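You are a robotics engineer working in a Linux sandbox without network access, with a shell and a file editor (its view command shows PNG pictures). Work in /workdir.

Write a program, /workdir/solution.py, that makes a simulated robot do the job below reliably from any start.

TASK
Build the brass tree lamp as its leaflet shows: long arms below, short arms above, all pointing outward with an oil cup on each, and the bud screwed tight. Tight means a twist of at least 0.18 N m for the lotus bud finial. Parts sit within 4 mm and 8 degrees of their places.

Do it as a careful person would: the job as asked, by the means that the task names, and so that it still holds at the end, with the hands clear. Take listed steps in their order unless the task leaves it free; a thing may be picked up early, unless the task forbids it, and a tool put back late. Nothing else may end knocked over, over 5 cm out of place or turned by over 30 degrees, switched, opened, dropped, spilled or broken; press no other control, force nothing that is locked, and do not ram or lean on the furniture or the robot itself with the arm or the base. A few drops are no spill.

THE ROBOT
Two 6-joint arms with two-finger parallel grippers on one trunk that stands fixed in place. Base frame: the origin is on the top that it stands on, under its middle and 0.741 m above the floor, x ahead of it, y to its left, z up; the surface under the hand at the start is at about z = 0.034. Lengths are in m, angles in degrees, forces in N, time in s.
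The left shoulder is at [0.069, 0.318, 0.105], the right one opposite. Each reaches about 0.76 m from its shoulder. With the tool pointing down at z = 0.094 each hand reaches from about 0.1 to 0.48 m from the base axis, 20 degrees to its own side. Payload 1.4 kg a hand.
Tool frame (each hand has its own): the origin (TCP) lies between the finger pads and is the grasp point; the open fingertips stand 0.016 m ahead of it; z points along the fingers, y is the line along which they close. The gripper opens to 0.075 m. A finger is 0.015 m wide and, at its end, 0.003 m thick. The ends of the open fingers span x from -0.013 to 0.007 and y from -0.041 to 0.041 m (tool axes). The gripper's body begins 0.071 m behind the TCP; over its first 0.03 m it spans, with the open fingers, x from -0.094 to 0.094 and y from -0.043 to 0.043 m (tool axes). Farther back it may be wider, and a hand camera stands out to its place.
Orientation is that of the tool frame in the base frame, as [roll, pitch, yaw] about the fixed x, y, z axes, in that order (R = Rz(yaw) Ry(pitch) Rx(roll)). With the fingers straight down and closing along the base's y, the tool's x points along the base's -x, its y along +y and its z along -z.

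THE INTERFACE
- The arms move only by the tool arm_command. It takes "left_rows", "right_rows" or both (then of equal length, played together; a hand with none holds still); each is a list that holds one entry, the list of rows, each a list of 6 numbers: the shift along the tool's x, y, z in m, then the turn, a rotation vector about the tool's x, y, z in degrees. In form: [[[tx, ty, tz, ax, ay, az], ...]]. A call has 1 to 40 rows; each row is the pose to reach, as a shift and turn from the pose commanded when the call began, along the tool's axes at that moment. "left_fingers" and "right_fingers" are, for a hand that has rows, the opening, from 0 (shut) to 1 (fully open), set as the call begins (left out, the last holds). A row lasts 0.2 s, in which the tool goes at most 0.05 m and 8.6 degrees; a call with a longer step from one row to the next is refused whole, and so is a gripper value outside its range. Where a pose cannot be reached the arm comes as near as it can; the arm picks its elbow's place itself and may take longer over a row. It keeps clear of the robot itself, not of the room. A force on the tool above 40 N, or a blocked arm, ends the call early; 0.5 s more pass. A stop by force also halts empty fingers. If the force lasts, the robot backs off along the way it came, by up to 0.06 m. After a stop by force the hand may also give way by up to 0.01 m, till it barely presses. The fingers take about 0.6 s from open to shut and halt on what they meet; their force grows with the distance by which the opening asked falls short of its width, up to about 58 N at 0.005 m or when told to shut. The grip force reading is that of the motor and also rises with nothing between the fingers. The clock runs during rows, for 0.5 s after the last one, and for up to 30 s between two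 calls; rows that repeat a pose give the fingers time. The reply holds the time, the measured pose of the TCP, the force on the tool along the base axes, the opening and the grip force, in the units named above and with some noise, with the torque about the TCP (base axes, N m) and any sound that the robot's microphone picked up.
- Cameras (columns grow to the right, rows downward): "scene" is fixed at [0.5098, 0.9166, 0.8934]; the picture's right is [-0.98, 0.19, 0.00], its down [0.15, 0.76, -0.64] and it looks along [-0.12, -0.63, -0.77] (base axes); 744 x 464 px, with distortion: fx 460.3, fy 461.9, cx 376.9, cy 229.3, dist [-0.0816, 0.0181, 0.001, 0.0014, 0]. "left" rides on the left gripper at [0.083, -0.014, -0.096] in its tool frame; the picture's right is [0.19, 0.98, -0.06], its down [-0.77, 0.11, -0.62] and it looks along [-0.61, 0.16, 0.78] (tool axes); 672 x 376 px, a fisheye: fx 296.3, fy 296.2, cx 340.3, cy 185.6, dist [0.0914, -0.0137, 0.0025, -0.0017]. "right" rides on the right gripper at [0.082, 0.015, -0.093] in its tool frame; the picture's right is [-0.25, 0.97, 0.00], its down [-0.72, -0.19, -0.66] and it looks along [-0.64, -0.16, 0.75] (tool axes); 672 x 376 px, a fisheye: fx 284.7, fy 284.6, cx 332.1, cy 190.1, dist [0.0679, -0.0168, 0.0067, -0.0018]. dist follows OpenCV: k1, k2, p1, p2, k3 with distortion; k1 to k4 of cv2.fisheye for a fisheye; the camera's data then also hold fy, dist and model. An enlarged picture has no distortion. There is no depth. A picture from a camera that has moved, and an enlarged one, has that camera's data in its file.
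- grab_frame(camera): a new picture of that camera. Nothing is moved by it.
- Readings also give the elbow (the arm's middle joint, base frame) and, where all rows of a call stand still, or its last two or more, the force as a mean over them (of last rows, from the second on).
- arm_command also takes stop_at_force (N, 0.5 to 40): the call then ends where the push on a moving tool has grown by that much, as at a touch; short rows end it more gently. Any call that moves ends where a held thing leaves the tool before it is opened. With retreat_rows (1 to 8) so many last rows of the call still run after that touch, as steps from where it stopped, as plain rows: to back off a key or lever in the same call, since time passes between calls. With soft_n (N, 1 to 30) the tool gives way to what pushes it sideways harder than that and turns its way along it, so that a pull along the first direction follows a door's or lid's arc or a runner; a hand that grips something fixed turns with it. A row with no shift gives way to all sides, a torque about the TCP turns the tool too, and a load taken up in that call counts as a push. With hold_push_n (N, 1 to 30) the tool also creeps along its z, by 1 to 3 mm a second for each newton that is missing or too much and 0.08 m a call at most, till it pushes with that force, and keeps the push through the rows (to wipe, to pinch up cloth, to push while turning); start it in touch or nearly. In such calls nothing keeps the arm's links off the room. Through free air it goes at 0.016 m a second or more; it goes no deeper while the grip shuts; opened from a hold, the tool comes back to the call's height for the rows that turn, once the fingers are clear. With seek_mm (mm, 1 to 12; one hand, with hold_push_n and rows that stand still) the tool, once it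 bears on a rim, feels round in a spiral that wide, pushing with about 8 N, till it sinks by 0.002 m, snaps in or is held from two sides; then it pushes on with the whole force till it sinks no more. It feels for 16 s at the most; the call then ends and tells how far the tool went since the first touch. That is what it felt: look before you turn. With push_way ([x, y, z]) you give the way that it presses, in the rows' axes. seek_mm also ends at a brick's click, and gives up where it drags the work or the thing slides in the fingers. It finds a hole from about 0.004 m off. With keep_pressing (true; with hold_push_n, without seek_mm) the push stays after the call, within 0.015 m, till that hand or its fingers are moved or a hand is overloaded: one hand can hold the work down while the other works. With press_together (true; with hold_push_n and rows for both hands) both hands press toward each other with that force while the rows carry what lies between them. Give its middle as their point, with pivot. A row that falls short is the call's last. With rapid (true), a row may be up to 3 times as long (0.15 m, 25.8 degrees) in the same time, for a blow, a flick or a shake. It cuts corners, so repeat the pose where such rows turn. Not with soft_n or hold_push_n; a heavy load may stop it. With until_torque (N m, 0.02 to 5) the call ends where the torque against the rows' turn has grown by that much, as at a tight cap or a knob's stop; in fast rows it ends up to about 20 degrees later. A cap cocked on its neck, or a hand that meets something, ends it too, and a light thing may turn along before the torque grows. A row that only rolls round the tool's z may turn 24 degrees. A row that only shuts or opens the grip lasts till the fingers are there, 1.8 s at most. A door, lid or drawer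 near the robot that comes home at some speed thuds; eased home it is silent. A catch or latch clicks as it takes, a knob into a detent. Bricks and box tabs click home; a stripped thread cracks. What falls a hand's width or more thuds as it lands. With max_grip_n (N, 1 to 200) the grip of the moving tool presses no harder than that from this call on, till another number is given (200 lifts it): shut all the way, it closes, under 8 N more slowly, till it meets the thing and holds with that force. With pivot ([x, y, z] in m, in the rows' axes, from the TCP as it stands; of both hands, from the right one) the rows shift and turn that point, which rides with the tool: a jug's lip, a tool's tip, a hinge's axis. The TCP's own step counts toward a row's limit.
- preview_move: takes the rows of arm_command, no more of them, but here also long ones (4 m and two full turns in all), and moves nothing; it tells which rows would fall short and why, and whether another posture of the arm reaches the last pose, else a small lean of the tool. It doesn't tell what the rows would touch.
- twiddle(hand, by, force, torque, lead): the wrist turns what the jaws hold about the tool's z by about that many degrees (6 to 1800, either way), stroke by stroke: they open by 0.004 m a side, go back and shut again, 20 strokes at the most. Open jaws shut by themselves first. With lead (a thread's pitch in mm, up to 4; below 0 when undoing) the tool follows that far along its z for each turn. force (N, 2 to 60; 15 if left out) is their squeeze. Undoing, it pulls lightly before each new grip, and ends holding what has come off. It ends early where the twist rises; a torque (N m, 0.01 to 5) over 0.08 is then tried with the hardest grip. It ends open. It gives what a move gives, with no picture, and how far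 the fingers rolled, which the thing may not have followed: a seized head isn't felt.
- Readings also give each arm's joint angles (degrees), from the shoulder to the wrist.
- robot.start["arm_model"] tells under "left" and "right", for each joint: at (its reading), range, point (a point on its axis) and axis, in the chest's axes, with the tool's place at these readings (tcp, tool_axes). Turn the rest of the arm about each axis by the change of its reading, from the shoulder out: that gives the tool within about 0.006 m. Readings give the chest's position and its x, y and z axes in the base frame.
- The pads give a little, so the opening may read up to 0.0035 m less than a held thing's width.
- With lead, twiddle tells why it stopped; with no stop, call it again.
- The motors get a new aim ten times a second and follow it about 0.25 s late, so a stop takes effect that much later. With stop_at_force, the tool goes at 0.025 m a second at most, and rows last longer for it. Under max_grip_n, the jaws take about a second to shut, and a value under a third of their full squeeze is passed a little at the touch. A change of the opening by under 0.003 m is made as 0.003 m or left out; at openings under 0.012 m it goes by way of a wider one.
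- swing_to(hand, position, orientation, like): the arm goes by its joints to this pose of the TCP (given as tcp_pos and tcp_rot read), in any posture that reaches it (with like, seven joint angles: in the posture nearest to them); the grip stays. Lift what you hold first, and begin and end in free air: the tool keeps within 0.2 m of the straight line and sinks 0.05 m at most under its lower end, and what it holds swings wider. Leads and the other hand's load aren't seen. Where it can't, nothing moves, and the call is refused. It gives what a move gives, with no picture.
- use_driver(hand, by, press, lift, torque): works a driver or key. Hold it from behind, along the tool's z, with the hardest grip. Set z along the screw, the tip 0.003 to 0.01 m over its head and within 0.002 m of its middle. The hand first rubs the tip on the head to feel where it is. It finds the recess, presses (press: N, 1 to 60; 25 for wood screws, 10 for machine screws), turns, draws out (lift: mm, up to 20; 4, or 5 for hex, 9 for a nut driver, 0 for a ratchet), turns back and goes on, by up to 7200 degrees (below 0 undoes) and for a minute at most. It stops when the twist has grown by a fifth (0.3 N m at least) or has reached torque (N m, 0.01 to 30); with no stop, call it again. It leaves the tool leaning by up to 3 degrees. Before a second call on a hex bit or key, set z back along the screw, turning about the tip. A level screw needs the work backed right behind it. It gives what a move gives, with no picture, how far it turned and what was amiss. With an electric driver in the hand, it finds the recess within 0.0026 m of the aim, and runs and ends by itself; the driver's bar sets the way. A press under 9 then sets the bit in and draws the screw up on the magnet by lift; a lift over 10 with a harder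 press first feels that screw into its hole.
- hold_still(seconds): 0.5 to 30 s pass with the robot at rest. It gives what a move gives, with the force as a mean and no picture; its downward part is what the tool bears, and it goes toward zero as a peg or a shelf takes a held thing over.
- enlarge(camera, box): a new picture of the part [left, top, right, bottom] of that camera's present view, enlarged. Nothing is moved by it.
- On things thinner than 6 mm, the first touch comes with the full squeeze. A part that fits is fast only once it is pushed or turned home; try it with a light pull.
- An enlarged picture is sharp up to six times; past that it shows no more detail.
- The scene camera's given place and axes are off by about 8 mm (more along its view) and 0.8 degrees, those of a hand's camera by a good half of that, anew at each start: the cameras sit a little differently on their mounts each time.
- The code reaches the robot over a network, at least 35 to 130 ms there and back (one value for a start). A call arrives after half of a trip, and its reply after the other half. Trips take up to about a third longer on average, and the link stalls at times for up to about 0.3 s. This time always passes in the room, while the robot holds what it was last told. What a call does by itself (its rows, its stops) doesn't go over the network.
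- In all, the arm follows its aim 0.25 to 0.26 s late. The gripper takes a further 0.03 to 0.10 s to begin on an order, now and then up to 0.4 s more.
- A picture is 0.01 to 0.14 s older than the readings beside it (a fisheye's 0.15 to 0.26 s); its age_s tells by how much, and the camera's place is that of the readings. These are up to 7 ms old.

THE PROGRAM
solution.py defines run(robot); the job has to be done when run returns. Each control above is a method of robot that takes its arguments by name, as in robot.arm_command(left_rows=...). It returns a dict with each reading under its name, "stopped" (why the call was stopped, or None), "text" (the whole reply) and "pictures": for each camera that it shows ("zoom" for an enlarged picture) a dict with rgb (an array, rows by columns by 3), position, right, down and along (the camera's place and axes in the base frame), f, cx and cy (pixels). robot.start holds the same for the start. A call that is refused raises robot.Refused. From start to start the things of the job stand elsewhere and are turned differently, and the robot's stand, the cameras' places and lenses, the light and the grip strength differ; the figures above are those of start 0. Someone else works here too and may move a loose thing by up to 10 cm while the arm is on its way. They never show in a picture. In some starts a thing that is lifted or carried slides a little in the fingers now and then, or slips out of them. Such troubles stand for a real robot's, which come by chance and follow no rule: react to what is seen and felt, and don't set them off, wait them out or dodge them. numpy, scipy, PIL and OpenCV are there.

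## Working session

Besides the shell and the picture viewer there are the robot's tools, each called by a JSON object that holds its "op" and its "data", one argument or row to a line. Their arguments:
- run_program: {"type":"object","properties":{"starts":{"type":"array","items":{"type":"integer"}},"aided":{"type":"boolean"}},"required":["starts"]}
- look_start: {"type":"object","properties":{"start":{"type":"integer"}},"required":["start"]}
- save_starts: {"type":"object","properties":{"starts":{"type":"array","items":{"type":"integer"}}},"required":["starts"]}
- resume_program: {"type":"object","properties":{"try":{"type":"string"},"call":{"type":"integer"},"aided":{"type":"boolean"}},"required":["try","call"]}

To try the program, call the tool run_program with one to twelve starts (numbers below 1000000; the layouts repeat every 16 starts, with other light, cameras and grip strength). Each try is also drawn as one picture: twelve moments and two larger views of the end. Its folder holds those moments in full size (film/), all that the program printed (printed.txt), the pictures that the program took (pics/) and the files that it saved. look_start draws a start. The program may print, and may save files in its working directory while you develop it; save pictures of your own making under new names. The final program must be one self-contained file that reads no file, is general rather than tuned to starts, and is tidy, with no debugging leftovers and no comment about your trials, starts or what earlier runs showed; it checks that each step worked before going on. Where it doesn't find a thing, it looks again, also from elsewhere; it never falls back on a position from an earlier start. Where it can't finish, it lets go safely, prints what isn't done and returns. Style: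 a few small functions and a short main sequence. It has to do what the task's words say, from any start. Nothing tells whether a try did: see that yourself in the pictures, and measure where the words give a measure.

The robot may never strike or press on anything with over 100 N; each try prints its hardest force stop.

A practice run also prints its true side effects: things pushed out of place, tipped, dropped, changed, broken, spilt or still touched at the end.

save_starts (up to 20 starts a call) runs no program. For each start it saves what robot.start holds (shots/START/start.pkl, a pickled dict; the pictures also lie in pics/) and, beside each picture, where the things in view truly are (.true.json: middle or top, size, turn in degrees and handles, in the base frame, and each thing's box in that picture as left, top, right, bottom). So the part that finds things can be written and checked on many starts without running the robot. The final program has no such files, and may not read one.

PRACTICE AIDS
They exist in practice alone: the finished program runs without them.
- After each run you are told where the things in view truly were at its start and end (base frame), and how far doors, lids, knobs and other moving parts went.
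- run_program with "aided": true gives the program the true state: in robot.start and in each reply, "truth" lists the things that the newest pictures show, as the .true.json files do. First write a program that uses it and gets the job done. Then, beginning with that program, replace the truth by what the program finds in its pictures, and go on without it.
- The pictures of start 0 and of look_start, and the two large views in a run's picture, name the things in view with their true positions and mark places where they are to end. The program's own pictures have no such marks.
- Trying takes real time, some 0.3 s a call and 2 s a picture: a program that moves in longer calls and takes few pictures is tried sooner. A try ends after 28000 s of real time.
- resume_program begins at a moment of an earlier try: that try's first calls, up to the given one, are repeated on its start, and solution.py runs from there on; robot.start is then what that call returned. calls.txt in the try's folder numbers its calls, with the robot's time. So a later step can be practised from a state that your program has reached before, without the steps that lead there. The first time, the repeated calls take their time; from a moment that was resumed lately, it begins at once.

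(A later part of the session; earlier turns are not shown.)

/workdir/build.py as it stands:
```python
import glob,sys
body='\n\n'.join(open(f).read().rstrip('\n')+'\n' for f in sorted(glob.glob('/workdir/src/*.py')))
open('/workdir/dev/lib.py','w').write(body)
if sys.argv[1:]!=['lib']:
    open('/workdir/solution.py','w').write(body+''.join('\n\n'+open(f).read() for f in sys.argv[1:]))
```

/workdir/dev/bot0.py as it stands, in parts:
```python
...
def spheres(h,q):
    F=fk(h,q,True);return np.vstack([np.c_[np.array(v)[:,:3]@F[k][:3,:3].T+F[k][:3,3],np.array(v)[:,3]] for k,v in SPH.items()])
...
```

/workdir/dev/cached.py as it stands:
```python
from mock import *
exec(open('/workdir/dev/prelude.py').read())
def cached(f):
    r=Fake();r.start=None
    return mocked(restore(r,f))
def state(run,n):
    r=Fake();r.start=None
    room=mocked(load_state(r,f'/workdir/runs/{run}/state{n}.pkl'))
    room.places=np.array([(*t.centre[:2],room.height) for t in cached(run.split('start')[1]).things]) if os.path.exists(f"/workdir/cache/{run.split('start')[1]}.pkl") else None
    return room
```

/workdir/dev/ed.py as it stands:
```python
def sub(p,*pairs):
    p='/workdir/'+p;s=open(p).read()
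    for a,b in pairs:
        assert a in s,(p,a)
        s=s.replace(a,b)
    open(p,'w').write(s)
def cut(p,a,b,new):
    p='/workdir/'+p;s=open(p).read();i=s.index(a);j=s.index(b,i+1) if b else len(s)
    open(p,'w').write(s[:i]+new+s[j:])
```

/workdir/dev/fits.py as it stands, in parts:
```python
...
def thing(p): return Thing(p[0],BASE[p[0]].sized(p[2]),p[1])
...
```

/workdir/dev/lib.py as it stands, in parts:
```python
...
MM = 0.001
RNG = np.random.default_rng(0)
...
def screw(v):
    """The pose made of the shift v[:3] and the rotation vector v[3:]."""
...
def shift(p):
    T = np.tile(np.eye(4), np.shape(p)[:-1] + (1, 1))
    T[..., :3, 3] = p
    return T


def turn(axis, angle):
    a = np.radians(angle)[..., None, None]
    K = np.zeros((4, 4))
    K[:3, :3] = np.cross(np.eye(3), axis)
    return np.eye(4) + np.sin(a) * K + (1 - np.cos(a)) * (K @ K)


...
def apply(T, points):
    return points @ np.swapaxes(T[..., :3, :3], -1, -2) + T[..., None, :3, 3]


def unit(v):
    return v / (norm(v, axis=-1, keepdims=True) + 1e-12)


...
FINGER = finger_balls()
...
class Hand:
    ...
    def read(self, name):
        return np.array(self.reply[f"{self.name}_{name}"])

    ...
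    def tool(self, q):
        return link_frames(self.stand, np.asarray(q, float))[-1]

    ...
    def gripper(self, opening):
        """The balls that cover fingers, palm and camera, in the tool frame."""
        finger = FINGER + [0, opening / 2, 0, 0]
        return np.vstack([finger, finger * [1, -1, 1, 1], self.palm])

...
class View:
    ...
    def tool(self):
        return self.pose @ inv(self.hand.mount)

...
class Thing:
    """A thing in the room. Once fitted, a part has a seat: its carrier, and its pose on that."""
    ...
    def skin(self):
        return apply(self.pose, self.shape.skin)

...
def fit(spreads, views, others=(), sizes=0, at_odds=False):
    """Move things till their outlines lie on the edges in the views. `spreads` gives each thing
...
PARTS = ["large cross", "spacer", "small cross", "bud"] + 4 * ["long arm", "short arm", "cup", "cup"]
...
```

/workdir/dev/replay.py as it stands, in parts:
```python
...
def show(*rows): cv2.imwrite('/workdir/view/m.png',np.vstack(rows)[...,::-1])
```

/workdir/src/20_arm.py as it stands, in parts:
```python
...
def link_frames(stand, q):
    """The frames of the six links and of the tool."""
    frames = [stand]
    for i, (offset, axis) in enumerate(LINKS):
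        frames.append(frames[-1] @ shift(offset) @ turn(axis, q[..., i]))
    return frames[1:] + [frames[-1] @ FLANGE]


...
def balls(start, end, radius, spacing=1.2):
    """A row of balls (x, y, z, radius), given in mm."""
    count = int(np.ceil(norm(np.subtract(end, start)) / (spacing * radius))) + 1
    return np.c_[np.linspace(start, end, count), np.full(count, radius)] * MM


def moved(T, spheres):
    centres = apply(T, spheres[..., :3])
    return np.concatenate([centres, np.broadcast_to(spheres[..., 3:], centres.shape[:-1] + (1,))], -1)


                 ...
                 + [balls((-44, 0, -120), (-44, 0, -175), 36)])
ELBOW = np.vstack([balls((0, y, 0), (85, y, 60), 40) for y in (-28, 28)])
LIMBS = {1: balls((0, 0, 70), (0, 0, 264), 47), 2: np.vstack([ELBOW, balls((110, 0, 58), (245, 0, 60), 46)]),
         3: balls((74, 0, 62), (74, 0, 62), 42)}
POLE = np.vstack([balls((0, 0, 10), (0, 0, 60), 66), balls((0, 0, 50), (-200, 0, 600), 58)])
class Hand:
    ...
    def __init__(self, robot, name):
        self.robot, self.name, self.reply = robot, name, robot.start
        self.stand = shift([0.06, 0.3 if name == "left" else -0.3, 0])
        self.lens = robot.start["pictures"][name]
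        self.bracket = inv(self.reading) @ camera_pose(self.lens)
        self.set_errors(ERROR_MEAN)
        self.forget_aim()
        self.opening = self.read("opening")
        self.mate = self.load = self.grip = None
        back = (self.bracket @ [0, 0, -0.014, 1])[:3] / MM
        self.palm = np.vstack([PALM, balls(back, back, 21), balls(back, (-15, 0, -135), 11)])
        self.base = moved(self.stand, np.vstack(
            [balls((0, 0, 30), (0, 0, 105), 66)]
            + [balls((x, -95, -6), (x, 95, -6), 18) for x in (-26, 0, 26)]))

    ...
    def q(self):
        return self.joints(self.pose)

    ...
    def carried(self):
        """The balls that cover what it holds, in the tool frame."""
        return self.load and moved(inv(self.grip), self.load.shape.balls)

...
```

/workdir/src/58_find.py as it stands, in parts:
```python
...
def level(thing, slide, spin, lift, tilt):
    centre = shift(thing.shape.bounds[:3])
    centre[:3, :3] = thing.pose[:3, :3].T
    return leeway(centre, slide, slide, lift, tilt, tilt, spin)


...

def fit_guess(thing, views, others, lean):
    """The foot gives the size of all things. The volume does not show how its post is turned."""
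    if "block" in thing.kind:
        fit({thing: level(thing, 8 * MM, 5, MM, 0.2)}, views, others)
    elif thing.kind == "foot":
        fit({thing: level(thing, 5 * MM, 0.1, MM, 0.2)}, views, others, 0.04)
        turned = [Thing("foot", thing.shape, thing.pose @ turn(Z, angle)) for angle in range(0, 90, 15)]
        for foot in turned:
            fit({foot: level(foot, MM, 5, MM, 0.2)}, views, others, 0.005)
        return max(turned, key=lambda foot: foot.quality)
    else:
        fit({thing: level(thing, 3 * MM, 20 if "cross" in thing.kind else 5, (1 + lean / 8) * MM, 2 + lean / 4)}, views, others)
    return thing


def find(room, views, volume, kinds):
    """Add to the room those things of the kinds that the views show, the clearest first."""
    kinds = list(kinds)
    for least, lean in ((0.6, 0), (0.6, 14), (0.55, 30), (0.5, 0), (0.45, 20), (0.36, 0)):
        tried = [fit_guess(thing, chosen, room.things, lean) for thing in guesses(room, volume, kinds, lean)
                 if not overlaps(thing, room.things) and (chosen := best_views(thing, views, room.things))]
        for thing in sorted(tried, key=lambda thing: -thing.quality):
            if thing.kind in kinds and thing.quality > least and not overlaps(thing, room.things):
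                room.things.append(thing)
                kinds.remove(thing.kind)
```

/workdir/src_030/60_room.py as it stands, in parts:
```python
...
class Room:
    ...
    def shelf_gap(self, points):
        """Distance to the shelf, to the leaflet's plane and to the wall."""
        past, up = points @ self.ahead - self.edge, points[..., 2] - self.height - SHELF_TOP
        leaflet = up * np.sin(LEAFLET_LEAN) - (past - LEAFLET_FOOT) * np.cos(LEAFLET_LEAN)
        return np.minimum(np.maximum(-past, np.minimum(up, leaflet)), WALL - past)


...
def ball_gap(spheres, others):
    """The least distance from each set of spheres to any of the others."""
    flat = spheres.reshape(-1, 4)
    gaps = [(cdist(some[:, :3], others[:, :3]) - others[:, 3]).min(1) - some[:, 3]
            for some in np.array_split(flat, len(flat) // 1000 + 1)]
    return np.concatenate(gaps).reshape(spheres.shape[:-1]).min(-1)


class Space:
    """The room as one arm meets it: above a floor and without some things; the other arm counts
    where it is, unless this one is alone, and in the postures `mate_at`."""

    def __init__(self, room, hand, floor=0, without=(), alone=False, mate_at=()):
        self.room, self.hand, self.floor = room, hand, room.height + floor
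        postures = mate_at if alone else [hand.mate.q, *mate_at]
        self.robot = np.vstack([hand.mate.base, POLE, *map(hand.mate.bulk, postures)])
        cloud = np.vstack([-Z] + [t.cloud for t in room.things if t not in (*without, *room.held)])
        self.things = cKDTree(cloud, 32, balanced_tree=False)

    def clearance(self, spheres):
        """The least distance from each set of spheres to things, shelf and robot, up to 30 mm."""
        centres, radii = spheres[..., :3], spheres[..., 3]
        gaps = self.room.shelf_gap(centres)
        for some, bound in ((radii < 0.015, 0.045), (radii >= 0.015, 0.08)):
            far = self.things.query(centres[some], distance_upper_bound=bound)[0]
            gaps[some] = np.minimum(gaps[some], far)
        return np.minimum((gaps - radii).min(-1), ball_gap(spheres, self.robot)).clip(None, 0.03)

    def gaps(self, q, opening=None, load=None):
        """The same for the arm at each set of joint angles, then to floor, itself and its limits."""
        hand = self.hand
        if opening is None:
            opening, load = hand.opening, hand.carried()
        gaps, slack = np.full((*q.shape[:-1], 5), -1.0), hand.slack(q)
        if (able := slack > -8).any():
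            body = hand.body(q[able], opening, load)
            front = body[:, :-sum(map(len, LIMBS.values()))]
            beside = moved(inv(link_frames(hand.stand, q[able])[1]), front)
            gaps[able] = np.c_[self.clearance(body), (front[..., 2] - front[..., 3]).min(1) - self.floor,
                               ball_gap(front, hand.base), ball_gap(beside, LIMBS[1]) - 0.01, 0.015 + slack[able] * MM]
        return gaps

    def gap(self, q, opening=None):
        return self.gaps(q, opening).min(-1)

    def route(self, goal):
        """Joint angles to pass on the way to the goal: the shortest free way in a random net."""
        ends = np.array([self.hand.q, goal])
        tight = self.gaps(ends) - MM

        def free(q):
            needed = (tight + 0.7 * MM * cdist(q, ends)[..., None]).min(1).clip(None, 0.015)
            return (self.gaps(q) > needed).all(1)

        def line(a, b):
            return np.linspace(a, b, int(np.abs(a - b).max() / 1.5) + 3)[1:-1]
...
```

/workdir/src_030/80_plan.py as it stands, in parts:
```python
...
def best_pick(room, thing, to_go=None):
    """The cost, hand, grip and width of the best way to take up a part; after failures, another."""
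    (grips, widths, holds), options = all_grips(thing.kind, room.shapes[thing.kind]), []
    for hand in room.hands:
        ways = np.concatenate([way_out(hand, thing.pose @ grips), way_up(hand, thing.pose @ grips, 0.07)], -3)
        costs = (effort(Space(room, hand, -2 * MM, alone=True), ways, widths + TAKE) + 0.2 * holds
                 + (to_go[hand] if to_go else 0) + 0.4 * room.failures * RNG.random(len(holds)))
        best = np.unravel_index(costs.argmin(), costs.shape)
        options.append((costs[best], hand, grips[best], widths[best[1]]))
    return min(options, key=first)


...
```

View /workdir/view/m.png

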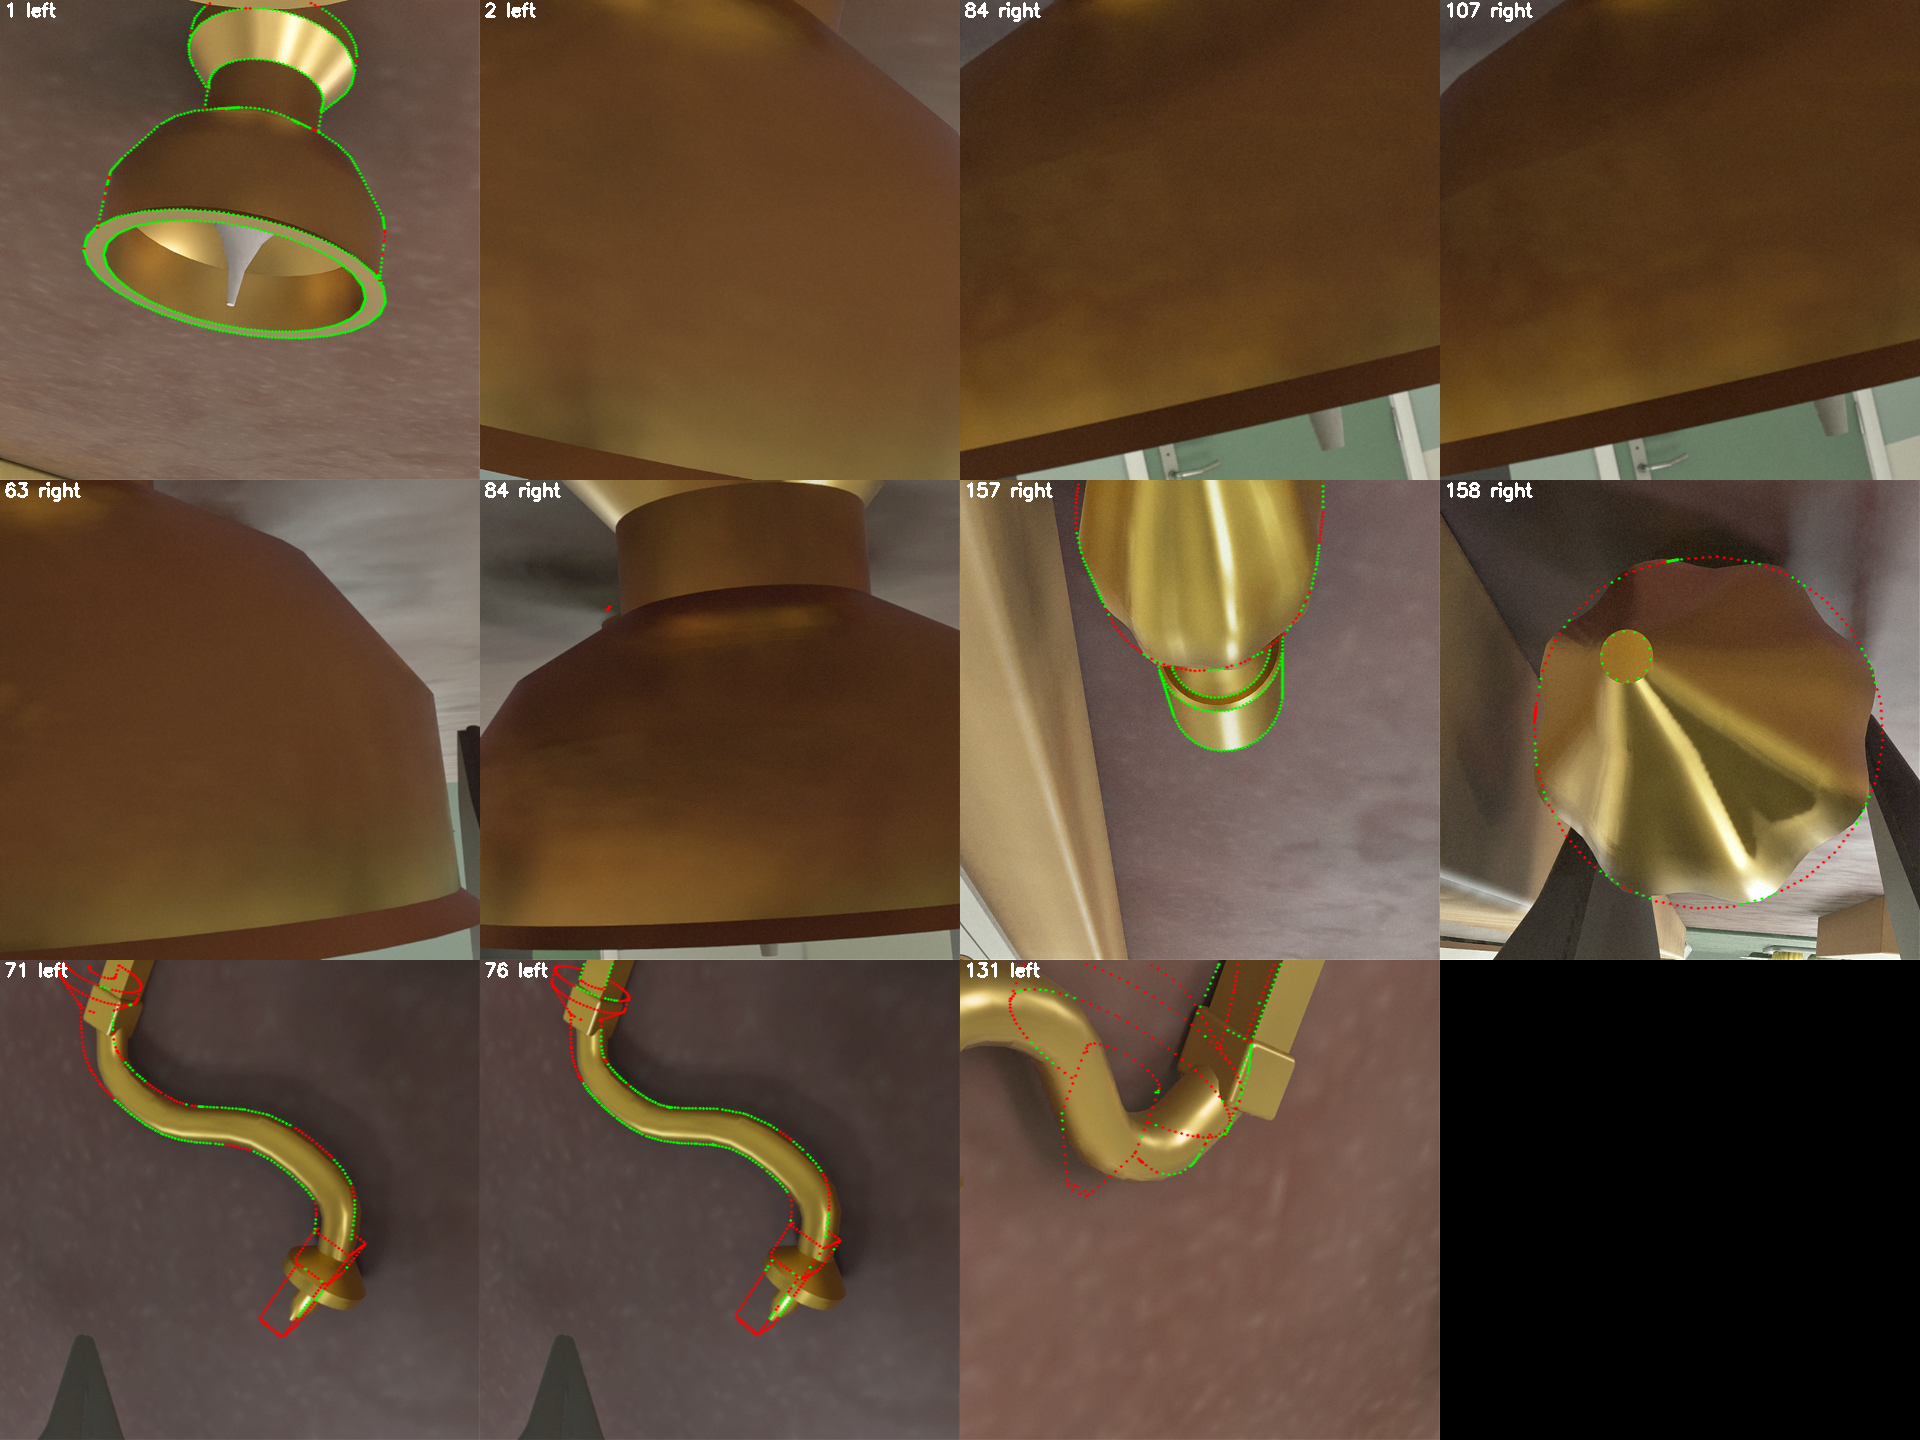

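```bash
cd /workdir/dev && export OMP_NUM_THREADS=1 && python3 - <<'E'
from ed import *
sub('src/20_arm.py',
('''ELBOW = np.vstack([balls((0, y, 0), (85, y, 60), 40) for y in (-28, 28)])
LIMBS = {1: balls((0, 0, 70), (0, 0, 264), 47), 2: np.vstack([ELBOW, balls((110, 0, 58), (245, 0, 60), 46)]),''',
'''ELBOW = MM * np.array([(x, y, z, 42) for x, z in ((0, 0), (30, 45), (70, 60)) for y in (-30, 30)])
LIMBS = {1: balls((0, 0, 70), (0, 0, 264), 47), 2: np.vstack([ELBOW, balls((105, 0, 58), (245, 0, 60), 43)]),'''),
('''        self.base = moved(''','''        self.gaze = balls(back, (0, 0, 0), 12)
        self.base = moved('''))
cut('src/60_room.py','class Space:','    def gap(self','''class Space:
    """The room as one arm meets it: above a floor and without some things; the other arm counts
    where it is, unless this one is alone, and in the postures `mate_at`."""

    def __init__(self, room, hand, floor=0, without=(), alone=False, mate_at=()):
        self.room, self.hand, self.floor = room, hand, room.height + floor
        self.caution = room.failures % 5 * 5 * MM
        robot = np.vstack([np.vstack([hand.mate.base, POLE]) + [0, 0, 0, 0.01 + self.caution], [0, 0, -1, 0],
                           *map(hand.mate.bulk, mate_at if alone else [hand.mate.q, *mate_at])])
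        self.bulk, self.fingers = robot[robot[:, 3] > 0.015], robot[robot[:, 3] <= 0.015]
        cloud = np.vstack([-Z] + [t.cloud for t in room.things if t not in (*without, *room.held)])
        self.things = cKDTree(cloud, 32, balanced_tree=False)

    def clearance(self, spheres):
        """The least distance from each set of spheres to the things and the shelf, up to 30 mm."""
        centres, radii = spheres[..., :3], spheres[..., 3]
        gaps = self.room.shelf_gap(centres)
        for some, bound in ((radii < 0.015, 0.045), (radii >= 0.015, 0.08)):
            far = self.things.query(centres[some], distance_upper_bound=bound)[0]
            gaps[some] = np.minimum(gaps[some], far)
        return (gaps - radii).min(-1).clip(None, 0.03)

    def gaps(self, q, opening=None, load=None):
        """For each set of joint angles, how far the arm is from the things, the floor, the rest of
        the robot, itself and its limits."""
        hand = self.hand
        if opening is None:
            opening, load = hand.opening, hand.carried()
        gaps, slack = np.full((*q.shape[:-1], 7), -1.0), hand.slack(q)
        if (able := slack > -8).any():
            body = hand.body(q[able], opening, load)
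            front = body[:, :-sum(map(len, LIMBS.values()))]
            beside = moved(inv(link_frames(hand.stand, q[able])[1]), front)
            gaps[able] = np.c_[self.clearance(body), (front[..., 2] - front[..., 3]).min(1) - self.floor,
                               ball_gap(body, self.bulk), ball_gap(body, self.fingers),
                               ball_gap(front, hand.base) - self.caution, ball_gap(beside, LIMBS[1]) - 0.01,
                               0.015 + slack[able] * MM]
        return gaps

''')
sub('src/80_plan.py',
('''                 + (to_go[hand] if to_go else 0) + 0.4 * room.failures * RNG.random(len(holds)))
''','''                 + (to_go[hand] if to_go else 0) + 0.4 * room.failures * RNG.random(len(holds)))
        costs += 3 * (Space(room, hand, without=[thing]).clearance(moved(thing.pose @ grips, hand.gaze)) < 0)
'''))
cut('src/58_find.py','def fit_guess','def find(','''def fit_guess(thing, views, others, lean):
    """The foot gives the size of all things. The volume shows neither how its post is turned nor,
    for sure, which end of an arm is which."""
    slide, spin, sizes = {"foot": (5, 0.1, 0.04), "block": (8, 5, 0), "cross": (3, 20, 0)}.get(
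        thing.kind.split()[-1], (3, 5, 0))
    tilt = 2 + lean / 4 if thing.kind in PARTS else 0.2
    fit({thing: level(thing, slide * MM, spin, (1 + lean / 8) * MM, tilt)}, views, others, sizes)
    angles = range(0, 90, 15) if thing.kind == "foot" else [180] * ("arm" in thing.kind and int(thing.quality < 0.6))
    turned = [Thing(thing.kind, thing.shape, shift(thing.centre) @ turn(Z, angle) @ shift(-thing.centre) @ thing.pose)
              for angle in angles]
    for other in turned:
        fit({other: level(other, MM if sizes else 5 * MM, 5, MM, tilt)}, views, others, sizes / 8)
    return max([thing, *turned], key=lambda other: other.quality)


''')
E
grep -n "clearance(\|\.robot\b" ../src/8* ../src/9* ../src/7*; cat zmap.py
```

```text
../src/80_plan.py:159:        costs += 3 * (Space(room, hand, without=[thing]).clearance(moved(thing.pose @ grips, hand.gaze)) < 0)
../src/87_clear.py:21:    gaps = space.clearance(moved(poses, thing.shape.balls + [0, 0, 0, 0.01]))
../src/87_clear.py:55:    gaps = Space(room, room.hands[0], without=[thing], alone=True).clearance(moved(paths, thing.shape.balls))
../src/70_survey.py:5:    height, width = room.robot.start["pictures"]["scene"]["rgb"].shape[:2]
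../src/70_survey.py:6:    view = View(None, room.robot.enlarge(camera="scene", box=[0, 0, width, height])["pictures"]["zoom"])
from cached import *
def zdraw(room,t,k=1300,label='',extra=()):
    n=520;im=np.full((n,n,3),255,np.uint8);c=t.centre
    px=lambda p:np.stack([n/2-(p[...,1]-c[1])*k,n*.35-(p[...,0]-c[0])*k],-1).astype(np.int32)
    a=np.cross(Z,room.ahead);cv2.line(im,*[tuple(map(int,px(room.ahead*room.edge+s*a))) for s in(-2,2)],(150,100,0),2)
    for h in room.hands:
        for r in (.6,.65,.7,.75): cv2.circle(im,tuple(map(int,px(h.stand[:3,3]))),int(r*k),(200,200,200) if r!=.7 else (120,120,255),1)
    for o in sorted(room.things,key=lambda o:'block' not in o.kind):
        col=(255,0,0) if o is t else (210,210,170) if 'block' in o.kind else (0,0,200) if o in room.lamp else (0,130,0)
        for u in px(o.skin): cv2.circle(im,tuple(map(int,u)),1,col,-1)
    for p in extra: cv2.polylines(im,[px(np.array(p))],False,(200,0,200),2);cv2.circle(im,tuple(map(int,px(np.array(p[0])))),4,(0,0,0),-1)
    cv2.putText(im,label,(5,30),0,.8,(0,0,0),2);cv2.rectangle(im,(0,0),(n-1,n-1),(0,0,0));return im
def far(room): return max(room.loose,key=lambda t:min(norm((t.centre-h.stand[:3,3])[:2]) for h in room.hands))
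if __name__=='__main__':
    for f in sys.argv[1:]:
        room=cached(f);t=far(room);cv2.imwrite(f'/tmp/z{int(f):02d}.png',zdraw(room,t,label=f+' '+t.kind)[...,::-1])
        print(f,t.kind,'h %.3f'%room.height,'size %.3f'%room.size,(t.pose[:3,2]).round(2))
```

```bash
cd /workdir && python3 build.py lib; cd dev && export OMP_NUM_THREADS=1 && cat > t_push.py <<'E'
from replay import *
import re
def pushed(thing, pushers, ways, count=45, MU=.5):
    tree, cloud, rows = cKDTree(thing.shape.skin), thing.cloud, np.arange(len(ways))
    middle, gyration = thing.shape.cloud.mean(0, keepdims=True), cloud[:, :2].var(0).sum()
    poses = [np.tile(thing.pose, (len(ways), 1, 1))];steep=[]
    for step in np.arange(count) * 2 * MM:
        local = moved(inv(poses[-1]) @ shift(step * ways), pushers)
        gaps, nearest = tree.query(local[..., :3], distance_upper_bound=0.012)
        depths = MM + local[..., 3] - gaps
        k = rows, depths.argmax(1)
        point = thing.shape.skin.take(nearest[k], 0, mode="clip")
        ball, point, centre = np.moveaxis(apply(poses[-1], np.stack([local[k][:, :3], point, middle + 0 * point], 1)), 1, 0)
        n3=unit(point - ball);normal = unit((point - ball) * [1, 1, 0])
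        aside = ways - normal * (ways * normal).sum(1, keepdims=True)
        force = normal + unit(aside)*np.minimum(norm(aside,axis=1,keepdims=True),MU)
        spin = np.cross(point - centre, force) / gyration
        rate = ((force + np.cross(spin, point - centre)) * normal).sum(1)
        move = np.c_[force, np.degrees(spin)] * (depths[k].clip(0) / rate.clip(0.5))[:, None]
        poses.append(shift(centre) @ screw(move) @ shift(-centre) @ poses[-1]);steep.append(np.where(depths[k]>0,n3[:,2],np.nan))
    return np.stack(poses, 1),np.array(steep).T
def drags(run):
    L=open(f'/workdir/runs/{run}/log.txt').read().split('\n');n=0;out=[]
    for i,l in enumerate(L):
        if ' WORK ' in l: n=int(l.split()[2]);g=[]
        if 'glide drag' in l and 'TEXT' in L[i-1]:
            g.append(eval(re.findall(r'\[[-\d., ]+\]',L[i-1])[0]))
            if len(g)==2: out.append((n,*g))
    return out
if __name__=='__main__':
  ims=[]
  for run in ('030_start18','030_start21'):
    for n,q0,q1 in drags(run):
        a,b=state(run,n+1),state(run,n+2);h=a.hands[0];t=[t for t in a.loose if t.lost][0]
        u=min([u for u in b.things if u.kind==t.kind],key=lambda u:norm(u.centre-t.centre))
        S,E=h.tool(q0),h.tool(q1);m=(E-S)[:3,3]*[1,1,0];B=h.gripper(0)[:2*len(FINGER)];B=B[B[:,2]>-.03]
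        P,st=pushed(t,moved(S,B)[None],unit(m)[None],int(norm(m)/.002));p=Thing(t.kind,t.shape,P[0,-1])
        print(n,len(B),'dir',S[:3,2],'move',m*1e3,'steep',np.nanmin(st).round(2),np.nanmean(st).round(2),'real',(u.centre-t.centre)*1e3,'sim',(p.centre-t.centre)*1e3)
        im=np.full((330,330,3),255,np.uint8);px=lambda p:np.stack([165-(p[...,1]-t.centre[1])*1300,130-(p[...,0]-t.centre[0])*1300],-1).astype(int)
        for o,c in ((t,(0,0,0)),(u,(255,0,0)),(p,(0,160,0))):
            for x in px(o.cloud): cv2.circle(im,tuple(map(int,x)),0,c,-1)
        for d in (0*m,m):
            for s in moved(S,B): cv2.circle(im,tuple(map(int,px(s[:3]+d))),int(s[3]*1300),(0,0,255),1)
        ims.append(im)
  while len(ims)%5: ims.append(0*im)
  show(*[np.hstack(ims[i:i+5]) for i in range(0,len(ims),5)])
E
python3 t_push.py 2>&1 | grep -v Warn
```

```text
  print(n,len(B),'dir',S[:3,2],'move',m*1e3,'steep',np.nanmin(st).round(2),np.nanmean(st).round(2),'real',(u.centre-t.centre)*1e3,'sim',(p.centre-t.centre)*1e3)
  print(n,len(B),'dir',S[:3,2],'move',m*1e3,'steep',np.nanmin(st).round(2),np.nanmean(st).round(2),'real',(u.centre-t.centre)*1e3,'sim',(p.centre-t.centre)*1e3)
10 100 dir [ 0.7   0.13 -0.71] move [-86.17  22.91   0.  ] steep nan nan real [-0.7   0.55 -0.89] sim [0. 0. 0.]
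11 100 dir [ 0.76 -0.01 -0.65] move [-89.3   22.16   0.  ] steep nan nan real [8.79 1.83 2.58] sim [0. 0. 0.]
13 100 dir [ 0.71  0.33 -0.62] move [-87.53  20.17   0.  ] steep nan nan real [0.39 0.69 0.11] sim [0. 0. 0.]
14 100 dir [ 0.63  0.17 -0.76] move [-82.12  45.71   0.  ] steep nan nan real [ 0.29 -3.4   0.24] sim [0. 0. 0.]
16 100 dir [ 0.73  0.2  -0.65] move [-93.8   -1.83   0.  ] steep nan nan real [-0.96  1.55  0.15] sim [0. 0. 0.]
17 100 dir [ 0.47  0.39 -0.79] move [-78.94  44.15   0.  ] steep -0.91 -0.56 real [-9.9  21.77  0.12] sim [-12.25  25.07   0.07]
18 100 dir [ 0.72  0.07 -0.69] move [-86.26  23.87   0.  ] steep -0.98 -0.13 real [-275.74 -218.02   87.42] sim [-43.37  -3.44  -0.25]
40 100 dir [ 0.86  0.08 -0.5 ] move [-46.86  74.79   0.  ] steep -0.41 -0.21 real [-0.49 -0.85  0.02] sim [ 0.3   0.91 -0.  ]
41 100 dir [ 0.91 -0.01 -0.42] move [-34.88 -56.54   0.  ] steep 0.53 0.68 real [ 1.57 -2.13  0.48] sim [ 2.27 -8.09  0.08]
42 100 dir [ 0.86  0.26 -0.44] move [-47.67  80.14   0.  ] steep -0.07 0.32 real [-0.49  0.42 -0.91] sim [1.25 2.92 0.  ]
43 100 dir [ 0.79  0.19 -0.59] move [-34.08 -53.98   0.  ] steep -0.2 0.34 real [  0.69 -12.33   0.33] sim [  0.42 -16.11   0.19]
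44 100 dir [ 0.84  0.01 -0.55] move [-65.97  61.94   0.  ] steep -0.08 0.3 real [-1.22  3.58  0.32] sim [ 0.25  5.52 -0.  ]
45 100 dir [ 0.87 -0.06 -0.49] move [-45.19  76.99   0.  ] steep -0.41 0.28 real [-3.71 16.5  -1.82] sim [-4.5  27.52  0.94]
46 100 dir [ 0.92 -0.02 -0.39] move [-34.59 -53.3    0.  ] steep 0.26 0.67 real [  3.11 -10.26   2.56] sim [  2.24 -19.62   0.15]
47 100 dir [ 0.82 -0.01 -0.57] move [-24.74  88.62   0.  ] steep -0.94 0.04 real [ 3.2  19.84 -1.2 ] sim [4.43 8.5  0.21]
48 100 dir [ 0.72  0.39 -0.57] move [-17.74 -62.58   0.  ] steep -0.25 0.3 real [ 1.54 -2.47  0.77] sim [ 2.51 -3.67  0.  ]
49 100 dir [ 0.84  0.3  -0.46] move [ -0.76 -36.98   0.  ] steep 0.17 0.56 real [  1.67 -16.52  -0.38] sim [ 10.51 -18.77   0.07]
50 100 dir [ 0.84  0.25 -0.48] move [-47.1   76.77   0.  ] steep -0.06 0.43 real [ 0.63 -0.22  0.22] sim [1.47 6.22 0.01]
51 100 dir [ 0.85 -0.17 -0.51] move [-24.48  91.56   0.  ] steep -0.13 0.48 real [ 3.34 16.6   0.12] sim [ 7.12 25.86  0.01]
52 100 dir [ 0.79  0.35 -0.5 ] move [-48.37  80.9    0.  ] steep -0.25 0.28 real [-0.4   6.16 -0.59] sim [ 1.12 15.3   0.18]
53 100 dir [ 0.73  0.47 -0.5 ] move [-49.2   79.35   0.  ] steep 0.68 0.8 real [ 0.15  0.09 -0.16] sim [1.   1.26 0.01]
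54 100 dir [ 0.8   0.27 -0.54] move [  9.65 -37.13   0.  ] steep -0.49 0.19 real [ 5.21 -9.83  0.19] sim [ 5.99 -4.67  0.18]
55 100 dir [ 0.85  0.21 -0.49] move [ -1.66 -37.64   0.  ] steep 0.37 0.75 real [-1.43 -8.72 -0.06] sim [ 5.87 -5.36  0.03]
57 100 dir [ 0.84  0.42 -0.34] move [-68.95  66.3    0.  ] steep 0.2 0.47 real [-0.71  4.06 -0.86] sim [0.54 4.78 0.  ]
58 100 dir [ 0.84  0.4  -0.36] move [-68.53  65.61   0.  ] steep -0.4 0.22 real [ 0.62 -0.47 -0.01] sim [-0.51  7.47  0.16]
59 100 dir [ 0.9   0.06 -0.44] move [-44.74  76.15   0.  ] steep 0.47 0.71 real [-0.34 -0.16  0.22] sim [ 0.54  0.83 -0.  ]
Traceback (most recent call last):
  File "/workdir/dev/t_push.py", line 34, in <module>
    a,b=state(run,n+1),state(run,n+2);h=a.hands[0];t=[t for t in a.loose if t.lost][0]
                       ~~~~~^^^^^^^^^
  File "/workdir/dev/cached.py", line 8, in state
    room=mocked(load_state(r,f'/workdir/runs/{run}/state{n}.pkl'))
                ~~~~~~~~~~^^^^^^^^^^^^^^^^^^^^^^^^^^^^^^^^^^^^^^^
  File "<string>", line 19, in load_state
FileNotFoundError: [Errno 2] No such file or directory: '/workdir/runs/030_start21/state62.pkl'
```

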